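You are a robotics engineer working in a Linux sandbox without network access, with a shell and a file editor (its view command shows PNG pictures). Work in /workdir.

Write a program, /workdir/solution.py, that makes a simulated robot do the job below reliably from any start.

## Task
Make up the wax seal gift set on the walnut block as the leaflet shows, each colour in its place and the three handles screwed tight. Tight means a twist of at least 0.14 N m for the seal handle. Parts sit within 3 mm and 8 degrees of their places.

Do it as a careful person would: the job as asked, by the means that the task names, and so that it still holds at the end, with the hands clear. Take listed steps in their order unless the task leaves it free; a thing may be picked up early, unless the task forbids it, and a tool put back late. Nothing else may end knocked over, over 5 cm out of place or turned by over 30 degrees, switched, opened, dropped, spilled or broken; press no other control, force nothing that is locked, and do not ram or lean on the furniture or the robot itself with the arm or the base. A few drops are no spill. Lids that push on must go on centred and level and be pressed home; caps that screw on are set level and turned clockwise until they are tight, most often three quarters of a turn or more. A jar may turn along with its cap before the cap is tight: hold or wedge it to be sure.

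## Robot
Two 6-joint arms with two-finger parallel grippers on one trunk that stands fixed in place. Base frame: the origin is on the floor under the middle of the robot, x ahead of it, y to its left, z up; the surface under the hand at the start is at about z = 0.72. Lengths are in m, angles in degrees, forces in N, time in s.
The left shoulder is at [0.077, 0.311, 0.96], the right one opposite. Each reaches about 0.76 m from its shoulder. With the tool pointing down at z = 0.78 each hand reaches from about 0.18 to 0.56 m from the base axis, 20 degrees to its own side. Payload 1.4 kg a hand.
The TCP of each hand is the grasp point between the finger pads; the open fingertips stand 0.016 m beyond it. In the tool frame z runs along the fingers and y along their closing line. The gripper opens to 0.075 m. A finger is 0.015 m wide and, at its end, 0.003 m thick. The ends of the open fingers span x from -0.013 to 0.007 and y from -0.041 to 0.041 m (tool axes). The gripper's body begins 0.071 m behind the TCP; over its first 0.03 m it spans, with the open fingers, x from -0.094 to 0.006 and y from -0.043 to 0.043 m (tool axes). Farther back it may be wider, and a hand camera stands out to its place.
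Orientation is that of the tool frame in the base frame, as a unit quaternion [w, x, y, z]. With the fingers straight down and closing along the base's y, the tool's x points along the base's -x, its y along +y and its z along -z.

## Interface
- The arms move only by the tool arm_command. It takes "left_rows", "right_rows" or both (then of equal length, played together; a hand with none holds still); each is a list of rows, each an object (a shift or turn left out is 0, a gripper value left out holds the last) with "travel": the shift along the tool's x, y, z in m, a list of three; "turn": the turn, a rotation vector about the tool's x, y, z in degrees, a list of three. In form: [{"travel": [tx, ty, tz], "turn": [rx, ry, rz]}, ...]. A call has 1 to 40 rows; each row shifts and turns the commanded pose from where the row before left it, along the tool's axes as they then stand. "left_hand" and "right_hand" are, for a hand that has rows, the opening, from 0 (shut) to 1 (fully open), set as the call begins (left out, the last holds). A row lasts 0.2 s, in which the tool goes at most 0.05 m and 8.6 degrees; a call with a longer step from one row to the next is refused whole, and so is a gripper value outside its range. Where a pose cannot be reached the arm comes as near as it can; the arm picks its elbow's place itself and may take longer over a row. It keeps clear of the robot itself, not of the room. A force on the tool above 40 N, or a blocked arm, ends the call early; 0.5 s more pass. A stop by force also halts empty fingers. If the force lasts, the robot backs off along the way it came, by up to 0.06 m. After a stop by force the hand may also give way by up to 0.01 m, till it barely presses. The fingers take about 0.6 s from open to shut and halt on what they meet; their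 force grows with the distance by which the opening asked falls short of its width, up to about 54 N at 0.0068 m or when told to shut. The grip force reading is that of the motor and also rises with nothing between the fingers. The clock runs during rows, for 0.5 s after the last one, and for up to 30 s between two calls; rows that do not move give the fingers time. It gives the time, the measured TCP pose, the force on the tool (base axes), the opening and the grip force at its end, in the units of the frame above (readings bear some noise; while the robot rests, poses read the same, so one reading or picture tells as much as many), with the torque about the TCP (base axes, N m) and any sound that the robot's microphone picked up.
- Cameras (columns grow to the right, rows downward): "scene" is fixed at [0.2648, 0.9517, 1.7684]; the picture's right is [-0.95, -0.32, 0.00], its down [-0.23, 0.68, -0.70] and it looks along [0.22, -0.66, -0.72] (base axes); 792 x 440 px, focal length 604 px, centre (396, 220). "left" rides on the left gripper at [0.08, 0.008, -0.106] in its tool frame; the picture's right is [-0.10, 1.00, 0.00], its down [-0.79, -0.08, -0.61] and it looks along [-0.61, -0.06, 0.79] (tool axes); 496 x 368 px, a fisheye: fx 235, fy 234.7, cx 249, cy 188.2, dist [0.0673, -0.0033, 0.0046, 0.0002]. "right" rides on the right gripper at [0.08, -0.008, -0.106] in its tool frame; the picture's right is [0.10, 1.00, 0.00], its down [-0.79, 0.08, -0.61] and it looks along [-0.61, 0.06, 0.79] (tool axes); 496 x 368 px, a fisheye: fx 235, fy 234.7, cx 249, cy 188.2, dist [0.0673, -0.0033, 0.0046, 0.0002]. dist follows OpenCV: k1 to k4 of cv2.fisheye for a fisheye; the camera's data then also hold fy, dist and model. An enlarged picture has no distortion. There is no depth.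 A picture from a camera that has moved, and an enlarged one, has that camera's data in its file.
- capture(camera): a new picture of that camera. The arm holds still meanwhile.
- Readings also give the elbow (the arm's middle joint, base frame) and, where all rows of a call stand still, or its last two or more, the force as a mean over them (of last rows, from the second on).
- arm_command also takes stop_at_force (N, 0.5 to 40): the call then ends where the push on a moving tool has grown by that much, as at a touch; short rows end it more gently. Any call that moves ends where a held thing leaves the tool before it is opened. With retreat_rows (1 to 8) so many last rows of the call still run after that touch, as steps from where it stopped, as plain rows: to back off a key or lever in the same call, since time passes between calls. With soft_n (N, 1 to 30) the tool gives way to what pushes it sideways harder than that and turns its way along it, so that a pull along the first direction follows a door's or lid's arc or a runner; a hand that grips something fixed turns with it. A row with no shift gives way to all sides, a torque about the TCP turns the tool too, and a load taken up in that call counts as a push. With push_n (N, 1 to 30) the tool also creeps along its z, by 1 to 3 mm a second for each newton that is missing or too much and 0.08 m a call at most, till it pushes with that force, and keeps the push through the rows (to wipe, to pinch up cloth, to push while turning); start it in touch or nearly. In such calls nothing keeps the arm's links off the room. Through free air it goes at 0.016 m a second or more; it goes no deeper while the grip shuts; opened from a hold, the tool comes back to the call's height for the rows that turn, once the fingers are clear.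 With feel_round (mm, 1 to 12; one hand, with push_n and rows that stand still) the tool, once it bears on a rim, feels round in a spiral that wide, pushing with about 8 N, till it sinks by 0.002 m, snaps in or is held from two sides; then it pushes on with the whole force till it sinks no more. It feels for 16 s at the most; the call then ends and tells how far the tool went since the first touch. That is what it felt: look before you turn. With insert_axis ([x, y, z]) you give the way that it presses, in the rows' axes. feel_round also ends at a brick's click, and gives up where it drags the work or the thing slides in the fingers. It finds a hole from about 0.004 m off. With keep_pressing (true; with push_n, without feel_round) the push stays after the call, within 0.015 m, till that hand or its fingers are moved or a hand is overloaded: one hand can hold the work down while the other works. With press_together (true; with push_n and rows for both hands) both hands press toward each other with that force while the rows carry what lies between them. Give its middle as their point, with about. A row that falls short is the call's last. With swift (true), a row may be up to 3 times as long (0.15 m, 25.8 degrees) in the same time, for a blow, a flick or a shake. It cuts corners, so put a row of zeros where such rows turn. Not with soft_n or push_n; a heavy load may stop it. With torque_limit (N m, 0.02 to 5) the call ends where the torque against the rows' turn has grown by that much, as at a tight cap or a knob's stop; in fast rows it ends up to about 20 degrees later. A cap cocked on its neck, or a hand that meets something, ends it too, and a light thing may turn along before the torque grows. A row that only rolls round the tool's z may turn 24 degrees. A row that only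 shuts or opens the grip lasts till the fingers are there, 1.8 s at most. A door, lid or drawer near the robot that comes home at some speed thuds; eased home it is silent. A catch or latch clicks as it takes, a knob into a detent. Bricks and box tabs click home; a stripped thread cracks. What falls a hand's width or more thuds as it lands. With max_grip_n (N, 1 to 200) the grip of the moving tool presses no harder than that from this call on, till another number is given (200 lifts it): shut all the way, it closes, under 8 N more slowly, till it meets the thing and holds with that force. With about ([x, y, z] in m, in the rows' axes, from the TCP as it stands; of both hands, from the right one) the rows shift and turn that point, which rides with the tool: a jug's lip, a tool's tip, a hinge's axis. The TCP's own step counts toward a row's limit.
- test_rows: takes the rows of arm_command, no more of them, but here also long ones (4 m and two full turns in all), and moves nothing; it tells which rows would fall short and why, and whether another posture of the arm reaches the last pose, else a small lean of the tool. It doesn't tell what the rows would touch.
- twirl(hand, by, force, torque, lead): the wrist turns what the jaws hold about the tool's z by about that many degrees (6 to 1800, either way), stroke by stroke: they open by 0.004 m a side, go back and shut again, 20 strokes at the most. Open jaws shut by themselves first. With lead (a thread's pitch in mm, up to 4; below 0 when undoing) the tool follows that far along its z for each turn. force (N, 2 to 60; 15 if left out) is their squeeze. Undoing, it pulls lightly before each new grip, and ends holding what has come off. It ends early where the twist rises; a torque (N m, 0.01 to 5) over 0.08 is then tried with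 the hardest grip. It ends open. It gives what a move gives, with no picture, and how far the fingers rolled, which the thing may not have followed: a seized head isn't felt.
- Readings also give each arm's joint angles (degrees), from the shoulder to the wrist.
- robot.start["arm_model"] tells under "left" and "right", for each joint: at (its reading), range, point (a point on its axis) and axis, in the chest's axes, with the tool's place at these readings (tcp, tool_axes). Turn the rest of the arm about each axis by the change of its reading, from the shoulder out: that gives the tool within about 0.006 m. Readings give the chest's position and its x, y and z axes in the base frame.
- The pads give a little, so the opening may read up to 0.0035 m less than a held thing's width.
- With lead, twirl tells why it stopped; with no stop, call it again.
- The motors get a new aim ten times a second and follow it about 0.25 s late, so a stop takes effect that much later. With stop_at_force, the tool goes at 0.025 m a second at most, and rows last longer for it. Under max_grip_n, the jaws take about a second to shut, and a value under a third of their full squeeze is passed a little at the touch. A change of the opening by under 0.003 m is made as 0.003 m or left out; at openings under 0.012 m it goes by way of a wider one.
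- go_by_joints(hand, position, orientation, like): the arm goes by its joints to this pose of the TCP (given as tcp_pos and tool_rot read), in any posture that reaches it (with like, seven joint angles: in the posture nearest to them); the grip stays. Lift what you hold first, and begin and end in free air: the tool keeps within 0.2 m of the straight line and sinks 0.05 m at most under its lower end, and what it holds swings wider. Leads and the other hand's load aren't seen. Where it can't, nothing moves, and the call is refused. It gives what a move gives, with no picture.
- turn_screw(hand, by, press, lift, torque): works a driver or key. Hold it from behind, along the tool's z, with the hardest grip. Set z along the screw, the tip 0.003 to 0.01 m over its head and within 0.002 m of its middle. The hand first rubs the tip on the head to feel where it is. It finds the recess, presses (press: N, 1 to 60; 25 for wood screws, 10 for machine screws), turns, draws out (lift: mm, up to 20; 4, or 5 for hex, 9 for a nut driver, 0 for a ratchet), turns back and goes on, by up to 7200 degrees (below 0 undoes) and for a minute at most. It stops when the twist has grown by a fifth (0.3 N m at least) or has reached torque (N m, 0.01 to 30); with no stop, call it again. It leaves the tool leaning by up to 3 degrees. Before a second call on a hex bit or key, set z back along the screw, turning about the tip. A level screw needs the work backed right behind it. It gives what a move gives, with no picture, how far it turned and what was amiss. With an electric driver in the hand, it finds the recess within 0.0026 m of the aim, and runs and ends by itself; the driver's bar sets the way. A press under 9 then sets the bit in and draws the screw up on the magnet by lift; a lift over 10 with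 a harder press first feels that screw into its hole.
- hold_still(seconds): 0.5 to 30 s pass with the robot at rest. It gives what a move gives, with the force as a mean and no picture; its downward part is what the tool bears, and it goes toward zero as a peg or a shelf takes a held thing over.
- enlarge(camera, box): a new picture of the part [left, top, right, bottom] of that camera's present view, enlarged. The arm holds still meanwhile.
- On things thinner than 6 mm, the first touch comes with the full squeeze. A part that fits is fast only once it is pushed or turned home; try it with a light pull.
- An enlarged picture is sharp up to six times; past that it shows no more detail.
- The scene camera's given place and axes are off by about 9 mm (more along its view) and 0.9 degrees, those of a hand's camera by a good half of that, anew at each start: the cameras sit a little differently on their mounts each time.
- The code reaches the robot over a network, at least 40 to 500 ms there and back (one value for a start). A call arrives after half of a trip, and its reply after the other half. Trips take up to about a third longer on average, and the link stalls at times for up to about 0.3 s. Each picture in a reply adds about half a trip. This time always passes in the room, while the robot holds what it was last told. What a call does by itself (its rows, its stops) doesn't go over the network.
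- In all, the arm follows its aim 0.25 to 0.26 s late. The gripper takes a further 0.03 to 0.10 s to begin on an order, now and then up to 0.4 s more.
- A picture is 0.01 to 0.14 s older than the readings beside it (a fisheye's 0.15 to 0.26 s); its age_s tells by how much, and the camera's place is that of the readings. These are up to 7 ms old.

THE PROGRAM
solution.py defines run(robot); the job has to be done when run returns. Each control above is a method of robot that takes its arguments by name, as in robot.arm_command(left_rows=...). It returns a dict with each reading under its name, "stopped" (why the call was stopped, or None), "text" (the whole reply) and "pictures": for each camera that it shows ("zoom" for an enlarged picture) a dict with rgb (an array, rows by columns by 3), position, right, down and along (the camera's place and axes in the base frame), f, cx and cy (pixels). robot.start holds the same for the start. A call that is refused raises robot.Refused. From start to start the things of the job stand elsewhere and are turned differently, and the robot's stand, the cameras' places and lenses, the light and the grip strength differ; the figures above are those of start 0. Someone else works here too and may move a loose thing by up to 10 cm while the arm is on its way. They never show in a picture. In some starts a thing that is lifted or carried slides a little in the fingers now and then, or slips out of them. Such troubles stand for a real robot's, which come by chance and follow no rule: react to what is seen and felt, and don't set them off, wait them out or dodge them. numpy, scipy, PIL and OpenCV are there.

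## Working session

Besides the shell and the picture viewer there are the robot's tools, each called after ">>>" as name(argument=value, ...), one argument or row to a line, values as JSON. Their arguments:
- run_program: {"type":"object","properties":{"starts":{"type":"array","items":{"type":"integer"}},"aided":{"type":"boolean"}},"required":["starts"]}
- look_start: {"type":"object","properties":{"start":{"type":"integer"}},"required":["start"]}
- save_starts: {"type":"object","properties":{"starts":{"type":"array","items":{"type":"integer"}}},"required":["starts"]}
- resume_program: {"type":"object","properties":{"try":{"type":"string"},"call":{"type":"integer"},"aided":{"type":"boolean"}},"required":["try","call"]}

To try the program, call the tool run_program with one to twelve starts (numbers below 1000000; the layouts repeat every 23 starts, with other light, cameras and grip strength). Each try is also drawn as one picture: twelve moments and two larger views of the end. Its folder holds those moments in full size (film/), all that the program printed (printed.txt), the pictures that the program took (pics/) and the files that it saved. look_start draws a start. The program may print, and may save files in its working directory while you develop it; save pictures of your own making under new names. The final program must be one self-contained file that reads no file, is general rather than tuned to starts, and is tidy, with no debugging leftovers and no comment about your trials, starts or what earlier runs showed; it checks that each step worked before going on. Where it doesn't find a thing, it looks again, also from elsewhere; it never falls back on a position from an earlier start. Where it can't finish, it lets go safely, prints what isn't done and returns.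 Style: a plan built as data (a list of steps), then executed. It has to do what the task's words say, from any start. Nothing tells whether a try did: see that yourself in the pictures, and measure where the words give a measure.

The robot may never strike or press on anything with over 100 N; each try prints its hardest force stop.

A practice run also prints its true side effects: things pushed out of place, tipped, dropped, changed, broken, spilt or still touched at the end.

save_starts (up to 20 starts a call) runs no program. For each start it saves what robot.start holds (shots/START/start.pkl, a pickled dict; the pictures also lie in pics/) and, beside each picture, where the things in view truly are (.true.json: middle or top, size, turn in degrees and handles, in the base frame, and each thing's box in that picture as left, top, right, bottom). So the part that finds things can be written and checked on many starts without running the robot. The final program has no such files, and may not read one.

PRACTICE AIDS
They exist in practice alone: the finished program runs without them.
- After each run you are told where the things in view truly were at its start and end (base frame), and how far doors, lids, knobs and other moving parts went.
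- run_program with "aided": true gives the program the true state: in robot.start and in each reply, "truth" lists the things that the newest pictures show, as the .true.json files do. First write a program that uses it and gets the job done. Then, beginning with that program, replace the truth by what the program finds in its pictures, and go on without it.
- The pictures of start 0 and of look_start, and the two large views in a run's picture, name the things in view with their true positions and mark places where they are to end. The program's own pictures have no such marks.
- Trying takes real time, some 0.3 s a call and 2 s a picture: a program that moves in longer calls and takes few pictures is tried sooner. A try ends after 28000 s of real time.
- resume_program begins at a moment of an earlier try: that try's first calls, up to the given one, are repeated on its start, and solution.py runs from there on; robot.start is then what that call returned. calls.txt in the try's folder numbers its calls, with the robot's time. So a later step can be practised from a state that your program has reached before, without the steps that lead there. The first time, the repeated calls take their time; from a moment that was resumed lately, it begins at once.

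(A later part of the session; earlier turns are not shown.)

```bash
cd /workdir/dev; wc -l geo.py vis.py things.py hand.py see.py plan.py work.py job.py; cat things.py
```

```text
  210 geo.py
  150 vis.py
  204 things.py
  281 hand.py
  261 see.py
  218 plan.py
  515 work.py
   51 job.py
 1890 total


# ---------------------------------------------------------------- the kit
# Sizes are in mm. Places are given in the block's frame: from the middle of its top, x from the lettering to
# the far edge, z up.

TABLE, POCKET_DEPTH = -28 * MM, 6.8 * MM
POCKETS = {
    "slot 1": ((0, 105), lambda e: rectangle(91.7 + 2 * e, 14.2 + 2 * e)),
    "slot 2": ((0, 75), lambda e: rectangle(91.7 + 2 * e, 14.2 + 2 * e)),
    "slot 3": ((0, 45), lambda e: rectangle(91.7 + 2 * e, 14.2 + 2 * e)),
    "slot 4": ((0, 15), lambda e: rectangle(91.7 + 2 * e, 14.2 + 2 * e)),
    "round pocket": ((-36, -98), lambda e: polygon(16, 19.8 + e)),
    "triangular pocket": ((-32, -40), lambda e: polygon(3, 10.5 + e, 180)),
    "hexagonal pocket": ((36, -100), lambda e: polygon(6, 14 + e)),
    "square pocket": ((36, -40), lambda e: polygon(4, 12.5 + e)),
}
BOARD, PEG_STRIP = box((-120, -370, -28), (120, 370, -19), 1), box((20, -355, -19), (70, -175, -13), 0.6)
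FRAME, BLOCK = box((-89.8, -144.8, -19), (89.8, 144.8, -10.3)), box((-75, -130, -10), (75, 130, 0))
PEGS = [prism(polygon(8, 3) + (45, y), -13, -4) for y in (-200, -265, -330)]


class Fixture(Shape):
    """The block in its frame on the board. Of the pockets, the rims show and a part of the pale floors.

    These floors count as its outlines; without pockets, the cork board's own outline does."""

    def __init__(self, pockets):
        super().__init__(BOARD, PEG_STRIP, FRAME, BLOCK, *PEGS)
        self.feet = [ring(rectangle(151.5, 261.5), -10.3) * MM, ring(rectangle(178, 287.5), -19) * MM]
        self.rings = [[ring(outline(e) + middle, z) * MM for e, z in ((0, -6.6), (0, -1), (0.75, 0))]
                      for middle, outline in pockets]

    def edges(self, eye, gap):
        def sides(loop):
            return unit(np.roll(loop, -1, 0) - loop)

        def depth_inside(points, loop):
            seen = eye + (points - eye) * (loop[0, 2] - eye[2]) / (points[:, 2:] - eye[2])
            return ((seen[:, None] - loop) * np.cross(Z, sides(loop))).sum(-1).min(1)

        points, along, outline = super().edges(eye, gap)
        found = [(points, along, outline & (not self.rings))]
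        for loop in self.feet:
            points, i = spread(loop, np.roll(loop, -1, 0), 3 * gap)
            keep = RAISED.entry(eye, points) > 0.99
            found.append((points[keep], sides(loop)[i][keep], np.zeros(keep.sum(), bool)))
        for loops in self.rings:
            for loop in loops:
                points, i = spread(loop, np.roll(loop, -1, 0), gap)
                inside = [depth_inside(points, other) for other in loops if other is not loop]
                pale = np.min(inside, 0) > 0
                keep = pale | ((loop is loops[2]) & (inside[0] < -3 * MM))
                found.append((points[keep], -sides(loop)[i][keep], pale[keep]))
        return [np.concatenate(x) for x in zip(*found)]


class Relief:
    """The heights of what is on the table, on a grid of millimetres."""
    HALF = np.array([420, 640])

    def __init__(self, things=(), heights=None):
        self.heights = np.full(2 * self.HALF, TABLE, np.float32) if heights is None else heights.copy()
        for shape, T in things:
            for solid in shape.solids:
                corners = self.cells(apply(T, solid.corners))
                i, j = np.mgrid[tuple(slice(c.min(), c.max() + 1) for c in corners)]
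                planes = solid.planes @ inv(T)
                side = (np.dstack([i, j]) - self.HALF) * MM @ planes[:, :2].T + planes[:, 3]
                level = -side / np.where(abs(planes[:, 2]) < 1e-6, 1e-6, planes[:, 2])
                top, bottom = level[..., planes[:, 2] > -1e-6].min(-1), level[..., planes[:, 2] <= -1e-6].max(-1)
                self.heights[i, j] = np.maximum(self.heights[i, j], np.where(top > bottom, top, TABLE))

    def cells(self, points):
        return tuple(np.clip(np.rint(points[..., k] / MM).astype(int) + n, 0, 2 * n - 1) for k, n in enumerate(self.HALF))

    def pocketed(self):
        heights = self.heights.copy()
        for middle, outline in POCKETS.values():
            cv2.fillConvexPoly(heights, np.int32(np.rint(outline(0) + middle + self.HALF))[:, ::-1], -POCKET_DEPTH)
        return Relief(heights=heights)

    def widened(self, mm):
        return Relief(heights=(cv2.dilate if mm > 0 else cv2.erode)(self.heights, np.ones((2 * abs(mm) + 1,) * 2)))

    def gap(self, points):
        return points[..., 2] - self.heights[self.cells(points)]

    def landings(self, points, direction, ahead):
        """The distances ahead at which points that go in a direction touch down."""
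        down = self.gap(points + ahead[:, None, None] * direction).min(1) <= 0
        return ahead[1:][down[1:] & ~down[:-1]]


FIXTURE, BARE, RAISED, HERE = Fixture(POCKETS.values()), Fixture([]), Shape(BOARD, FRAME, BLOCK), np.eye(4)
FLOORS = Shape(*[prism(outline(-1) + middle, -4, -3) for middle, outline in POCKETS.values()])
GROUND = Relief([(FIXTURE, HERE)])
SURFACE = GROUND.pocketed()
FOOTING = SURFACE.widened(-4)


def tilted(tilt, headings):
    return [(turn(Z * heading) @ turn(Y * tilt))[:3, 2] for heading in headings]


def spins(count, axis=Z, about=(0, 0, 0)):
    return np.array([turn(axis * 360 * i / count, about) for i in range(count)])


# Where a part may be pinched. The place is a frame on the part with the pads closing along y and the tool coming
# down z, leaning by one of the angles. The fingertips go this deep below it; None puts the pads' middle on it.
# A part that yields rolls into line with pads that meet it askew.
Pinch = namedtuple("Pinch", "place width gap angles depth yields cost")


class Form:
    """A kind of part. rests and leanings are its directions that point up when it lies level or against something,
    turns are those that leave it as it was, slides those that leave most of its edges in line, and from its tips
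    it falls back by itself when it is let go. views tells how ill it is judged, by the sight's angle to the vertical."""
    tips, slides, stable, play = [], [], 1, 2.5 * MM
    views = [0, 25, 66, 81], [1.5, 0, 0, 2.5]

    def lean(self, T):
        return min(angle(T[2, :3], up) for up in self.rests)

    def usual(self, T):
        return np.interp(T[2, :3] @ self.rests[0], [-0.9, -0.1, 1], [0.55, 0.88, 1])

    def as_felt(self, hold, width):
        """The hold that agrees with the width between the fingers."""
        return hold

    def apart(self, A, B):
        """The angle between two poses."""
        traces = (A[:3, :3].T @ B[:3, :3] * self.turns[:, :3, :3]).sum((1, 2))
        return np.degrees(np.arccos(np.clip((traces.max() - 1) / 2, -1, 1)))


class Stick(Form):
    shape = skin = Shape(prism(rectangle(90, 13), 0, 15, rounding=1.4))
    rests, leanings, yaw_step, guesses = [Z, Y], [unit(Z + Y), unit(Z - Y)], 6, 4
    turns = (spins(2)[:, None] @ spins(2, X, shape.middle)).reshape(-1, 4, 4)
    tips, stable, squeeze = [30 * X, -30 * X], 2, 20
    slides = [shift(11 * MM * X), shift(-11 * MM * X)]
    views = [0, 25, 54, 63, 81], [1.5, 0, 0, 1.5, 3.5]
    pinches = [Pinch(shift([x * MM, 0, 7.5 * MM]) @ turn(X * roll) @ shift(Z * height / 2 * MM), width, 7,
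                     range(-45, 61, 15), depth, True, abs(x) / 50 + (7 - depth) / 2)
               for x in (-24, 0, 24) for roll, width, height, depth in
               ((0, 13, 15, 7), (0, 13, 15, 4.5), (90, 15, 13, 6), (90, 15, 13, 3.5))]

    def as_felt(self, hold, width):
        return hold if (abs(hold[1, 1]) > 0.7) == (width < 14 * MM) else turn(X * 90, self.shape.middle) @ hold


class TeaLight(Form):
    shape, skin = Shape(lathe((0, 18.55), (15.8, 18.55))), Shape(lathe((15.3, 18.55), (15.8, 18.55)))
    rests, leanings, yaw_step, guesses = [Z], tilted(22, [0]), 45, 5
    turns, squeeze = spins(36), 10
    pinches = [Pinch(shift(16 * MM * Z), 38, 8, range(-30, 51, 10), 8, False, 0)]


class Die(Form):
    yaw_step, guesses, squeeze, stable, tips = 12, 10, 40, 2, [30 * X, -30 * X, 30 * Y, -30 * Y]

    def __init__(self, sides, inner, phase=0):
        stud = lathe((16, 3.95), (23.5, 3.95), (25, 2.95), sides=20)
        self.shape = self.skin = Shape(prism(polygon(sides, inner, phase), 0, 16, rounding=0.3), stud)
        headings = np.linspace(0, 360 / sides, 12 // sides, endpoint=False)
        self.rests = [Z] + tilted(90, [phase + 180])
        self.leanings = tilted(21, headings) + tilted(42, headings) + tilted(150, headings[::2])
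        self.turns = spins(sides)
        by_stud = [Pinch(shift(25 * MM * Z) @ turn(Z * spin), 7.9, 4.5, range(-60, 101, 10), 8, False, 0)
                   for spin in range(0, 360 // sides, 15)]
        edge = turn(Z * (phase + 180)) @ shift(np.array([inner * (2 if sides == 3 else 1), 0, 8]) * MM) @ turn(Y * 90)
        by_faces = [Pinch(edge @ turn(Z * spin), 16, 6, range(-45, 46, 15), 13 if sides == 3 else 6.5, True, 1)
                    for spin in (90, -90)]
        by_sides = [Pinch(shift(8 * MM * Z) @ turn(X * flip) @ shift(8 * MM * Z) @ turn(Z * (phase + spin)),
                          inner * (3 if sides == 3 else 2), 6, range(-45, 61, 15), 10, False, 2)
                    for flip in (0, 180) for spin in (90, -90)]
        self.pinches = by_stud + by_faces + by_sides


class Handle(Form):
    shape = Shape(lathe((0, 7.9), (12, 7.9)), lathe((12, 7.9), (16.5, 9.4), (26, 6.9)),
                  lathe((26, 6.9), (50, 13.45), (66, 13.45), (70, 11.3), (75, 5.9)))
    skin = Shape(*shape.solids[1:])
    rests, leanings, yaw_step, guesses = tilted(83, [0]) + [Z], tilted(105, [0]), 10, 5
    turns, tips, squeeze, play = spins(60), [18 * Y, -18 * Y], 40, 4 * MM
    views = [9, 15, 25, 66, 81], [8, 1, 0, 0, 2.5]
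    pinches = [Pinch(shift(58 * MM * Z), 27, 11, [*range(-150, -29, 15), *range(15, 151, 9)], None, False, 0)]
    pinches += [Pinch(shift(55 * MM * Z) @ turn(Y * 90) @ turn(Z * spin), 27, 6, range(-45, 46, 9), depth, False, cost)
                for depth, cost in ((6, 3), (1, 4.5), (-2, 7)) for spin in (0, 180)]


Part = namedtuple("Part", "name colour form")
STICK, HANDLE = Stick(), Handle()
PARTS = {part.name: part for part in [
    Part("red stick", "red", STICK), Part("green stick", "green", STICK),
    Part("blue stick", "blue", STICK), Part("purple stick", "purple", STICK),
    Part("tea light", "white", TeaLight()),
    Part("pink handle", "pink", HANDLE), Part("teal handle", "teal", HANDLE), Part("yellow handle", "gold", HANDLE),
    Part("triangular die", "gold", Die(3, 10, 180)), Part("square die", "gold", Die(4, 12)),
    Part("hexagonal die", "gold", Die(6, 13.5)),
]}
```

```bash
cd /workdir/dev; cat plan.py
```

```text
# ---------------------------------------------------------------- planning

MARGINS = (0, 1, 3, 7, 14)
NARROW_GAP = 3 * MM
HOVER = 45 * MM
SET_DOWN, MAKESHIFT, RAKING = 4.0, 3.0, 14.0


def gripper_points():
    """Points on the gripper, their margins' grades, and how far each moves along y with the opening and the grip."""
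    rows = []
    for shape, side in ((FINGERS[-1], -0.5), (FINGERS[1], 0.5), (BODY, 0)):
        grade = 1 + (shape.surface[:, 2] < 4 * MM) + (shape.surface[:, 2] < -25 * MM)
        cells = np.round(shape.surface / np.array([0, 3.5, 7, 18])[grade, None] / MM)
        for i in np.unique(np.c_[cells, grade], axis=0, return_index=True)[1]:
            rows += [(*shape.surface[i], grade[i], side, 0)] + [(*shape.surface[i], 1, 0, side)] * int(grade[i] == 1)
    return np.array(rows)


GRIPPER = gripper_points()


class Obstacles:
    """The things on the table, each layer with a wider margin round them."""

    def __init__(self, things):
        self.relief = Relief(things, GROUND.heights)
        self.layers = np.array([self.relief.widened(mm).heights + mm * MM for mm in MARGINS])

    def touches(self, points, layer, allowed=0.0):
        return (points[..., 2] + allowed < self.layers[(layer, *self.relief.cells(points))]).any(-1)

    def crowding(self, T, opening, width):
        """A cost for tool poses: 0 with ample room, more as the gripper nears things, infinite where it meets them."""
        points = GRIPPER[:, :3] + Y * (np.outer(opening, GRIPPER[:, 4]) + np.outer(width, GRIPPER[:, 5]))[..., None]
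        points = points @ T[:, :3, :3].transpose(0, 2, 1) + T[:, None, :3, 3]
        grade = GRIPPER[:, 3].astype(int)
        near_leaflet = (points[..., 0] - 0.4 * (points[..., 2] - TABLE) - 0.15).max(1).clip(0, 0.1)
        yielding = np.outer((opening - width) * T[:, 2, 1], -GRIPPER[:, 4]).clip(0, 5 * MM)
        return np.where(self.touches(points, 0, 0.5 * MM + yielding), np.inf,
                        3 * self.touches(points, grade) + 0.7 * self.touches(points, grade + 1) + 10 * near_leaflet)

    def effort(self, hand, poses, opening, width):
        """A cost for tool poses that also counts how hard they are to reach."""
        T = poses.reshape(-1, 4, 4)
        opening, width = (np.broadcast_to(v, poses.shape[:-2]).ravel() for v in (opening, width))
        cost = np.full(len(T), np.inf)
        open_to = np.flatnonzero((T[:, 2, :3] @ BODY.corners.T).min(1) + T[:, 2, 3] > TABLE)
        room = np.minimum(hand.room(T[open_to]) - 8 * abs(T[open_to, 2, 1]), hand.room(hovering(T[open_to], HOVER)) + 3)
        open_to, room = open_to[room > 7], room[room > 7]
        cost[open_to] = np.interp(room, [7, 12, 20, 45], [4, 2, 0.6, 0])
        across = -SIDE[hand.name] * apply(inv(hand.base), T[:, :3, 3])[:, 1]
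        cost += np.interp(across, [0.05, 0.15, 0.25], [0, 1, 30])
        cost += np.interp(abs(T[:, 2, 1]), [0, 0.25, 0.5, 0.7, 0.8, 0.95], [0, 0.1, 0.9, 2.9, 8, 25])
        for i in np.array_split(open_to, len(open_to) // 500 + 1):
            cost[i] += self.crowding(T[i], opening[i], width[i])
        return cost.reshape(poses.shape[:-2])

    def risk(self, hand, path, opening):
        """A cost for leading the gripper and its load along a path."""
        points = GRIPPER[:, :3] + Y * (opening * GRIPPER[:, 4:5] + hand.width * GRIPPER[:, 5:6])
        if hand.load:
            points = np.r_[points, apply(inv(hand.load.hold), hand.load.part.form.shape.surface)]
        poses = np.array([hand.pose] + [T for A, B in zip([hand.pose] + path, path) for T in between(A, B, 0.01, 3)])
        points = points @ poses[:, :3, :3].transpose(0, 2, 1) + poses[:, None, :3, 3]
        return (10 * self.touches(points, 2) + self.touches(points, 4, -15 * MM)).sum() + 0.05 * len(poses)

    def risk_at(self, T, opening):
        return self.touches(apply(T, GRIPPER[:, :3] + Y * opening * GRIPPER[:, 4:].sum(1, keepdims=True)), 4, -15 * MM)

    def is_free(self, spot, radius):
        low, high = (self.relief.cells(spot + d) for d in (-radius, radius))
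        return self.relief.heights[low[0]:high[0], low[1]:high[1]].max() < TABLE + MM


def hovering(T, height):
    """Tool poses drawn back upward, without moving toward either finger."""
    closing, back = T[..., :3, 1], T.copy()
    back[..., :3, 3] += height * unit(Z - closing * closing[..., 2:])
    return back


def remote(hands, point):
    return min(length(hand.outward(point)) for hand in hands) > 0.64


@cache
def grips(form):
    """The tool's poses on a part: the ways to hold it, and the ways to take it that lead to them."""
    holds, takes, finger = [], [], FINGERS[1].surface
    for pinch in form.pinches:
        for lean in pinch.angles:
            local = tool_pose([0, 0, 0], 0, lean) @ shift(-PADS if pinch.depth is None else np.array([-0.5, 0, -12.5]) * MM)
            if pinch.depth is not None:
                x, _, z = apply(local, finger).T
                local = shift(-Z * (z[abs(x) < 13 * MM].min() + pinch.depth * MM)) @ local
            width, cost = pinch.width * MM, pinch.cost + (pinch.depth is not None) * ((lean - 15) / 75) ** 2
            ways = [(0, pinch.gap * MM, 0), (0, NARROW_GAP, 0.8)]
            ways += [(skew, NARROW_GAP + abs(skew) / 8 * MM, abs(skew) / 8) for skew in (-24, -12, 12, 24) if pinch.yields]
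            for skew, gap, extra in ways:
                askew = turn(X * skew, -Z * (pinch.depth or 0) * MM / 2)
                takes.append((pinch.place @ askew @ local, width + 2 * gap, cost + extra, len(holds)))
            holds.append((pinch.place @ local, width, cost))
    return [np.array(column) for column in zip(*holds)], [np.array(column) for column in zip(*takes)]


Take = namedtuple("Take", "hand grip hold opening width cost makeshift")
Rake = namedtuple("Rake", "hand grip path opening cost")


class Route:
    """How a part gets to its goal: straight, or by being set down on the table and taken anew."""

    def __init__(self, form, goal, hands, obstacles=None):
        self.form, self.goal, self.hands, self.obstacles = form, goal, hands, obstacles
        (self.holds, self.widths, self.hold_costs), self.takes = grips(form)

    def placing(self, hand, poses, holds, widths):
        """The cost of each hold on the part at each pose, for each of its turns."""
        tools = self.form.turns[:, None] @ holds
        costs = [self.obstacles.effort(hand, T @ tools, widths + 2 * NARROW_GAP, widths) for T in poses.reshape(-1, 4, 4)]
        return np.reshape(costs, poses.shape[:-2] + tools.shape[:2])

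    def arriving(self, hand, holds, widths, height=0):
        """The same at the goal, where it also counts whether the camera has a good view."""
        eyes = (self.goal @ self.form.turns[:, None] @ holds @ hand.mount)[..., :3, 3]
        poor_view = np.interp(angle(eyes - self.goal[:3, 3], Z), *self.form.views)
        return self.placing(hand, shift(height * Z) @ self.goal, holds, widths) + poor_view

    @cached_property
    def stops(self):
        """Poses in which to let go over free spots of the table; the first of each row is where the part settles."""
        form, stops = self.form, []
        for y in (-0.28, -0.14, 0, 0.14, 0.28):
            spots = [apply(self.hands[0].base, [x, y + aside, 0]) for x in (0.36, 0.32, 0.28) for aside in (0, 0.04, -0.04)]
            spot = next((s for s in spots if self.obstacles.is_free(s, form.shape.radius + 0.025)), None)
            for up, yaw in product(form.rests[:form.stable] if spot is not None else [], range(0, 360, 20)):
                T = attitude(form, up, yaw, spot)
                if all(form.apart(T, row[0]) > 5 or length(T[:2, 3] - row[0][:2, 3]) > 0.1 for row in stops[-36:]):
                    row = [T @ turn(tip * (up is form.rests[0]), form.shape.middle) for tip in [0 * X] + form.tips]
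                    stops.append([shift(Z * (TABLE + (3 if i else 0.5) * MM - apply(P, form.shape.corners)[:, 2].min())) @ P
                                  for i, P in enumerate(row)])
        return np.array(stops).reshape(-1, 1 + len(form.tips), 4, 4)

    def letting_go(self, hand, holds, widths):
        tipped = (np.arange(self.stops.shape[1]) > 0)[:, None, None]
        return self.placing(hand, self.stops, holds, widths) + tipped + SET_DOWN

    @cached_property
    def direct(self):
        return {hand: np.where(self.hold_costs < MAKESHIFT, self.arriving(hand, self.holds, self.widths).min(0), np.inf)
                for hand in self.hands}

    @cached_property
    def onward(self):
        """The cost that remains from each hold, and from each stop."""
        letting = {hand: self.letting_go(hand, self.holds, self.widths).min(2) for hand in self.hands}
        from_hold = dict(self.direct)
        for _ in range(3):
            from_stop = np.min([(letting[hand][:, 0] - SET_DOWN + self.hold_costs + from_hold[hand]).min(1)
                                for hand in self.hands], 0)
            for hand in self.hands:
                by_stop = (letting[hand].min(1) + from_stop[:, None]).min(0, initial=np.inf)
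                from_hold[hand] = np.minimum(self.direct[hand], by_stop)
        return from_hold, from_stop

    def take(self, T, surcharge):
        """The best way to take the part where it lies, or to rake it first. surcharge adds to the cost of a hand's poses."""
        poses, openings, costs, hold = self.takes
        on_part = self.form.turns[:, None] @ poses
        taking = {hand: self.obstacles.effort(hand, T @ on_part, openings, self.widths[hold]) + costs
                  + surcharge(hand, T @ on_part) for hand in self.hands}

        def best(remaining):
            hand = min(self.hands, key=lambda h: (taking[h] + remaining[h][hold]).min())
            total = taking[hand] + remaining[hand][hold]
            k, i = np.unravel_index(total.argmin(), total.shape)
            return total[k, i], Take(hand, on_part[k, i], self.form.turns[k] @ self.holds[hold[i]], openings[i],
                                     self.widths[hold[i]], taking[hand][k, i], self.hold_costs[hold[i]] >= MAKESHIFT)

        total, take = best(self.direct)
        if total > SET_DOWN + 1.5:
            total, take = best(self.onward[0])
        take = take if total < np.inf else take._replace(cost=np.inf)
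        if total == np.inf or remote(self.hands, apply(T, self.form.shape.middle)):
            return min(take, self.rake(T), key=lambda way: way.cost)
        return take

    def rake(self, T):
        """The best way to lay shut fingers flat over the crest of a far part and roll it nearer."""
        surface, relief = apply(T, self.form.shape.surface), Relief([(self.form.shape, T)])
        crest = surface[surface[:, 2] > surface[:, 2].max() - 2 * MM].mean(0)
        overlaps, fingers, rakes = np.arange(-4, 27, 3) * MM, np.r_[FINGERS[-1].surface, FINGERS[1].surface], []
        for hand, aside, lean, roll in product(self.hands, range(-12, 13, 4), (56, 62, 68, 72), (-90, 90)):
            out = hand.outward(crest)
            flat = tool_pose(crest, bearing(out) + aside, lean) @ turn(Z * roll) @ shift(-16 * MM * Z)
            poses = np.array([shift(unit(out) * overlap) @ flat for overlap in overlaps])
            poses[:, 2, 3] -= [relief.gap(apply(P, fingers)).min() + 8 * MM for P in poses]
            blocked = self.obstacles.touches(surface - unit(out) * (overlaps - overlaps[0])[:, None, None], 4, (MARGINS[4] + 3) * MM)
            costs = RAKING + np.interp(hand.room(poses), [2.5, 15], [1.5, 0], left=np.inf) - overlaps / (6 * MM) + 6 * blocked
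            costs += self.obstacles.crowding(poses, *np.zeros((2, len(poses)))) / 2 + abs(unit(out) @ T[:3, 2])
            k = 2 + costs[2:].argmin()
            path = [inv(T) @ shift(unit(out) * (overlaps[i] - overlaps[k])) @ poses[i] for i in range(k, -1, -1)]
            rakes.append(Rake(hand, path[0], path, 0, costs[k]))
        return min(rakes, key=lambda r: r.cost)

    def put(self, hand, hold, width, makeshift):
        """Where to bring the part as it is held: a pose or None, and whether that is the goal, which a makeshift hold rules out."""
        holds, widths = hold[None], np.array([width])
        at_goal = self.arriving(hand, holds, widths, 3 * MM)[:, 0] + (np.inf if makeshift else 0)
        best = at_goal.min(), self.goal @ self.form.turns[at_goal.argmin()], True
        if best[0] > SET_DOWN + 1 and len(self.stops):
            total = self.letting_go(hand, holds, widths)[..., 0] + self.onward[1].clip(0, 50)[:, None, None]
            stop, tip, k = np.unravel_index(total.argmin(), total.shape)
            best = min(best, (total.min(), self.stops[stop, tip] @ self.form.turns[k], False), key=lambda b: b[0])
        return best[1] if best[0] < np.inf else None, best[2]
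```

```bash
cd /workdir/dev; sed -n 1,270p work.py
```

```text
# ---------------------------------------------------------------- the work

LIKELY, CLOSE = 0.25, 0.3
ON_STUD, SCREWED_HOME, STUD_TOP = 21 * MM, 16 * MM, 25 * MM
PRESS, FARTHER = 5 * MM, (0, 0, 4, 0, -3, 8)
STROKE_OPENING, STROKE_GRIP, STROKE_PACE, TWIST = 43 * MM, 45, 6, 0.2


def seat_of(pocket):
    return shift(np.r_[np.array(POCKETS[pocket][0]) * MM, -POCKET_DEPTH])


def highest_corner(form, T, goal):
    """How far the underside of a part is above where it belongs, at the most."""
    home = apply(nearest_turn(form, goal, T), form.shape.corners)
    return (apply(T, form.shape.corners) - home)[home[:, 2] < goal[2, 3] + MM, 2].max()


def spiral(radius):
    """Level shifts that wind outward to a radius in mm."""
    return [0.24 * MM * a * np.array([np.cos(a), np.sin(a), 0]) for a in np.sqrt(np.arange(0, (radius / 0.24) ** 2, 11))]


def resting_pose(hand):
    return hand.base @ tool_pose([0.3, 0.45 * SIDE[hand.name], 0.96])


class Bench:
    """The two hands, and what they know of the things on the table."""

    def __init__(self, robot):
        self.hands = [Hand(robot, name) for name in SIDE]
        self.sightings, self.placed, self.upset, self.failed_grips = [], {}, set(), []

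    def fixed(self, but=()):
        return [(PARTS[name].form.shape, T) for name, T in self.placed.items() if name not in but]

    def loose(self, but=None):
        return [(s.part.form.shape, s.pose) for s in self.sightings if s is not but and s.score > LIKELY]

    def things(self):
        return self.fixed() + self.loose()

    # Getting about

    def travel(self, hand, T, opening=None):
        """Brings a hand to a pose, with the other hand out of the way."""
        for other in self.hands:
            if other is not hand:
                self.park(other)
        self.fly(hand, T, opening)

    def fly(self, hand, T, opening=None):
        """Moves as high over the things as it has to."""
        obstacles, hand.error = Obstacles(self.things()), np.zeros((2, 3))
        paths = [hand.arc(*[shift(Z * max(0, level - P[2, 3])) @ P for P in (hand.pose, T)], T)
                 for level in (-1, 0.06, 0.1, 0.14, 0.19)]
        hand.follow(min(paths, key=lambda path: obstacles.risk(hand, path, max(opening or 0, hand.width))), opening=opening)

    def park(self, hand):
        if not hand.parked:
            self.fly(hand, resting_pose(hand))
            hand.parked = True

    def withdraw(self, hand):
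        up = hovering(hand.pose, HOVER)
        hand.move(up if hand.room(up) > 5 else hand.pose @ shift(-HOVER * Z))

    # Looking

    def observe(self, hand, point, radius, doubtful=(), anchor=True, by_board=False):
        """Takes a picture, and corrects the hand's pose by the block and the parts that are surely in their places.

        If asked to, it makes do with the board where the block does not show."""
        view, sure = hand.look(point, radius), [name for name in self.placed if name not in doubtful]
        blockers = hand.gripper() + hand.carried() + self.loose() + self.fixed(but=sure)
        tool, shown = localise(view, hand.pose, point, self.fixed(but=doubtful), blockers)
        if shown:
            hand.correct(tool, anchor=anchor and shown > 0.25)
        elif by_board and (found := orient(view, hand.pose, point, self.fixed(), blockers)):
            hand.correct(*found)
        view.pose = hand.pose @ hand.mount
        return view

    def search(self, hand, point, radius):
        """Looks for loose parts round a point and brings the sightings up to date."""
        view, blockers = self.observe(hand, point, radius, by_board=True), hand.gripper() + self.fixed()
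        found = detect(view, [p for p in PARTS.values() if p.name not in self.placed], blockers, self.sightings)

        def in_plain_view(s):
            corners = apply(s.pose, s.part.form.shape.corners)
            return (length(corners - view.eye).max() < CLOSE + 0.05 and view.shows(view.pixels(corners), 15).all()
                    and view.hidden(corners + 4 * MM * Z, blockers + [(RAISED, HERE)]).mean() < 0.2)

        def worth(s):
            return s.score / (s.distance + 0.3)

        self.sightings = [s for s in self.sightings if not in_plain_view(s)]
        for new in found:
            rivals = [s for s in self.sightings if s not in found and s.part.colour == new.part.colour
                      and length(middle_of(s.part, s.pose) - middle_of(new.part, new.pose))
                      < 0.55 * (s.part.form.shape.radius + new.part.form.shape.radius)]
            if all(worth(new) > 0.8 * worth(s) for s in rivals):
                self.sightings = [s for s in self.sightings if s not in rivals] + [new]
        return found

    def face(self, point, distance, aside=0):
        """Brings the hand that has the best view of a point there."""
        things, options = self.fixed() + [(RAISED, HERE)], []
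        things = [(shape, T) for shape, T in things if shape.distance(apply(inv(T), point)) > 0]
        obstacles = Obstacles(self.things())
        for hand in self.hands:
            across = max(0, -SIDE[hand.name] * apply(inv(hand.base), point)[1])
            for cost, T in hand.vantages(point, distance, aside):
                eye = (T @ hand.mount)[:3, 3]
                cost += any(shape.entry(apply(inv(P), eye), apply(inv(P), point[None])) < 0.9 for shape, P in things)
                cost += 10 * obstacles.risk_at(T, hand.width) + 0.3 * hand.parked + 3 * across
                options.append((cost, hand, T))
        if not options:
            return None
        _, hand, T = min(options, key=lambda o: o[0])
        self.travel(hand, T)
        return hand

    def look_at(self, point, distance, radius, aside=0):
        hand = self.face(point, distance, aside)
        return self.search(hand, point, radius) if hand else []

    def take_bearings(self, hand, point, distance, aside):
        """Searches a picture for the whole block, and tells whether the hand has learnt from it."""
        for _, T in hand.vantages(point, distance, aside)[:1]:
            hand.follow(hand.arc(T))
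            view = hand.look(point, 0.19)
            block, score = max((fit(view, FIXTURE, T, 3, 10, hand.gripper(), view.likeness("pale"), 14)
                                for T in search_block(view, point)), key=lambda f: f[1])
            if score > 0.45 and (not hand.anchors or alike(block, HERE, 60, 12)):
                tool = inv(block) @ hand.pose
                if not hand.anchors:
                    hand.base = inv(shift(block[:3, 3]) @ turn(Z * bearing(block[:3, 0])))
                hand.correct(tool)
                hand.error = np.zeros((2, 3))
                return True
        return False

    def find_block(self):
        """Each hand finds how its camera sits, and sees the block from several sides."""
        for hand in self.hands:
            hand.follow(hand.arc(resting_pose(hand)), opening=FULL_OPENING)
        for hand in self.hands:
            calibrated = bool(hand.anchors) or hand.calibrate()
            for x, y, aside in ((0.54, 0.03, 0), (0.54, 0.03, 20), (0.5, 0.2, 0), (0.5, -0.12, 0), (0.38, 0.03, 0)):
                point = np.array([x, y * SIDE[hand.name], 0.72 - TABLE])
                if not calibrated:
                    hand.follow(hand.arc(tool_pose([0.35, point[1] + 0.15 * SIDE[hand.name], 0.96], aside)))
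                    calibrated = hand.calibrate()
                if calibrated and not hand.anchors:
                    self.take_bearings(hand, point, 0.42, aside)
            if not hand.anchors:
                raise Setback("the block was not found")
            for distance, aside in ((0.32, 35), (0.32, -35), (0.25, 0)):
                self.take_bearings(hand, np.zeros(3), distance, aside * SIDE[hand.name])
            self.park(hand)

    def survey(self, aside=0):
        for x, y in ((0.11, 0.13), (0.11, 0.39), (-0.16, 0.39), (-0.16, 0.13),
                     (-0.16, -0.13), (-0.16, -0.39), (0.11, -0.39), (0.11, -0.13)):
            self.look_at(np.array([x, y, -15 * MM]), 0.36, 0.165, aside)

    def find(self, part):
        """Looks closely wherever a part may be, from several sides, till it is seen well."""
        for aside, enough in ((0, 0.38), (35, 0.32), (-35, 0.26)):
            tried = []
            if aside:
                self.survey(aside / 2)
            for _ in range(5):
                leads = [s for s in self.sightings if s.part.colour == part.colour
                         and all(length(middle_of(s.part, s.pose) - p) > 0.03 for p in tried)]
                if not leads:
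                    break
                lead = max(leads, key=lambda s: s.score + 1 if s.part is part else s.distance - s.score)
                spot = middle_of(lead.part, lead.pose)
                found = self.look_at(spot, 0.2, 0.06 if lead.score > LIKELY else 0.12, aside)
                good = [s for s in found if s.part is part and s.score > enough]
                if good:
                    return max(good, key=lambda s: s.score)
                near = [s for s in found if s.part.colour == part.colour and length(middle_of(s.part, s.pose) - spot) < 0.03]
                if not any(s.score > LIKELY for s in near):
                    self.look_at(spot, 0.34, 0.17, aside)
                tried.append(spot)
        raise Setback(f"the {part.name} was not found")

    def watch(self, hand, point=None, first=False):
        """Looks how the part sits in the fingers, and tells its pose."""
        part, hold, _ = hand.load
        point = middle_of(part, hand.pose @ inv(hold)) if point is None else point
        view = self.observe(hand, point, part.form.shape.radius + 0.03)
        T, score = in_fingers(view, part, hand.pose @ inv(hold), hand.pose, hand.gripper() + self.fixed(),
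                              firm=part.form is HANDLE and not first)
        if score < 0.22:
            raise Setback(f"the {part.name} does not show in the fingers")
        hand.load = hand.load._replace(hold=inv(T) @ hand.pose)
        return T

    def sits(self, view, hand, name, slack=0):
        """Whether a picture shows a part where it was put."""
        part, goal = PARTS[name], self.placed[name]
        T, score = refit(view, part, goal, hand.gripper() + self.fixed([name]), 3, [1.5, 1.5, 3])
        return score > 0.3 and astray(view, part.form, T, goal) < part.form.play + slack

    def amiss(self, *names, slack=0):
        """The parts that are not in their places, after looks from other sides too where that is in doubt."""
        places = {name: middle_of(PARTS[name], self.placed[name]) for name in names if name in self.placed}
        amiss = []
        for half in (-1, 1):
            doubtful = [name for name in places if places[name][1] * half > 0]
            for aside in (0, 35, -35):
                middle = np.mean([places[name] for name in doubtful], 0) if doubtful else None
                if doubtful and (hand := self.face(middle, 0.24, aside)):
                    view = self.observe(hand, middle, 0.085, doubtful)
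                    doubtful = [name for name in doubtful if not self.sits(view, hand, name, slack)]
            amiss += doubtful
        return amiss

    def check(self, *names):
        """A part that is out of place counts as loose again; a handle, or a die under one, as not yet tight."""
        amiss = self.amiss(*names)
        for name, T in [(name, self.placed[name]) for name in amiss]:
            handles = {other for other, P in self.placed.items() if PARTS[other].form is HANDLE and length(P[:2, 3] - T[:2, 3]) < 0.01}
            self.upset |= handles
            if not handles:
                self.lose(PARTS[name], T)
        if amiss:
            raise Setback(f"not in place: {', '.join(amiss)}")

    def lose(self, part, T):
        """Notes where to look first for a part that is loose."""
        self.placed.pop(part.name, None)
        self.upset.add(part.name)
        middle = middle_of(part, T)
        self.sightings.append(Sighting(part, shift(Z * min(0, 0.03 - GROUND.gap(middle))) @ T, LIKELY, CLOSE))

    # Handling

    def approach(self, part, goal):
        """Brings an open hand over a part, ready for a grip from which there is a way to the goal.

        With every new look it becomes less ready to change over to another grip."""
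        seen, hand, route = self.find(part), None, Route(part.form, goal, self.hands)
        for resolve in (0, 1.5, 3, 6, 9, 12, 15):
            def surcharge(candidate, T):
                failed = sum(3.0 * alike(T, other, 25, 25) for other in self.failed_grips)
                return failed - (0 if candidate is not hand else resolve * alike(hovering(T, HOVER), hand.pose, 20, 14))

            route.obstacles = Obstacles(self.fixed() + self.loose(but=seen))
            take = route.take(seen.pose, surcharge)
            if take.cost == np.inf:
                raise Setback(f"there is no way to grip the {part.name}")
            over = hovering(seen.pose @ take.grip, HOVER)
            if take.hand is hand and alike(over, hand.pose, 20, 14):
                return take, seen, route
            hand = take.hand
            self.travel(hand, over, take.opening)
            found = self.search(hand, middle_of(part, seen.pose), 0.075)
            found = [s for s in found if s.part is part and s.score > max(LIKELY, 0.5 * seen.score)]
            if found:
                seen = max(found, key=lambda s: s.score)
            else:
                self.failed_grips.append(seen.pose @ take.grip)
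```

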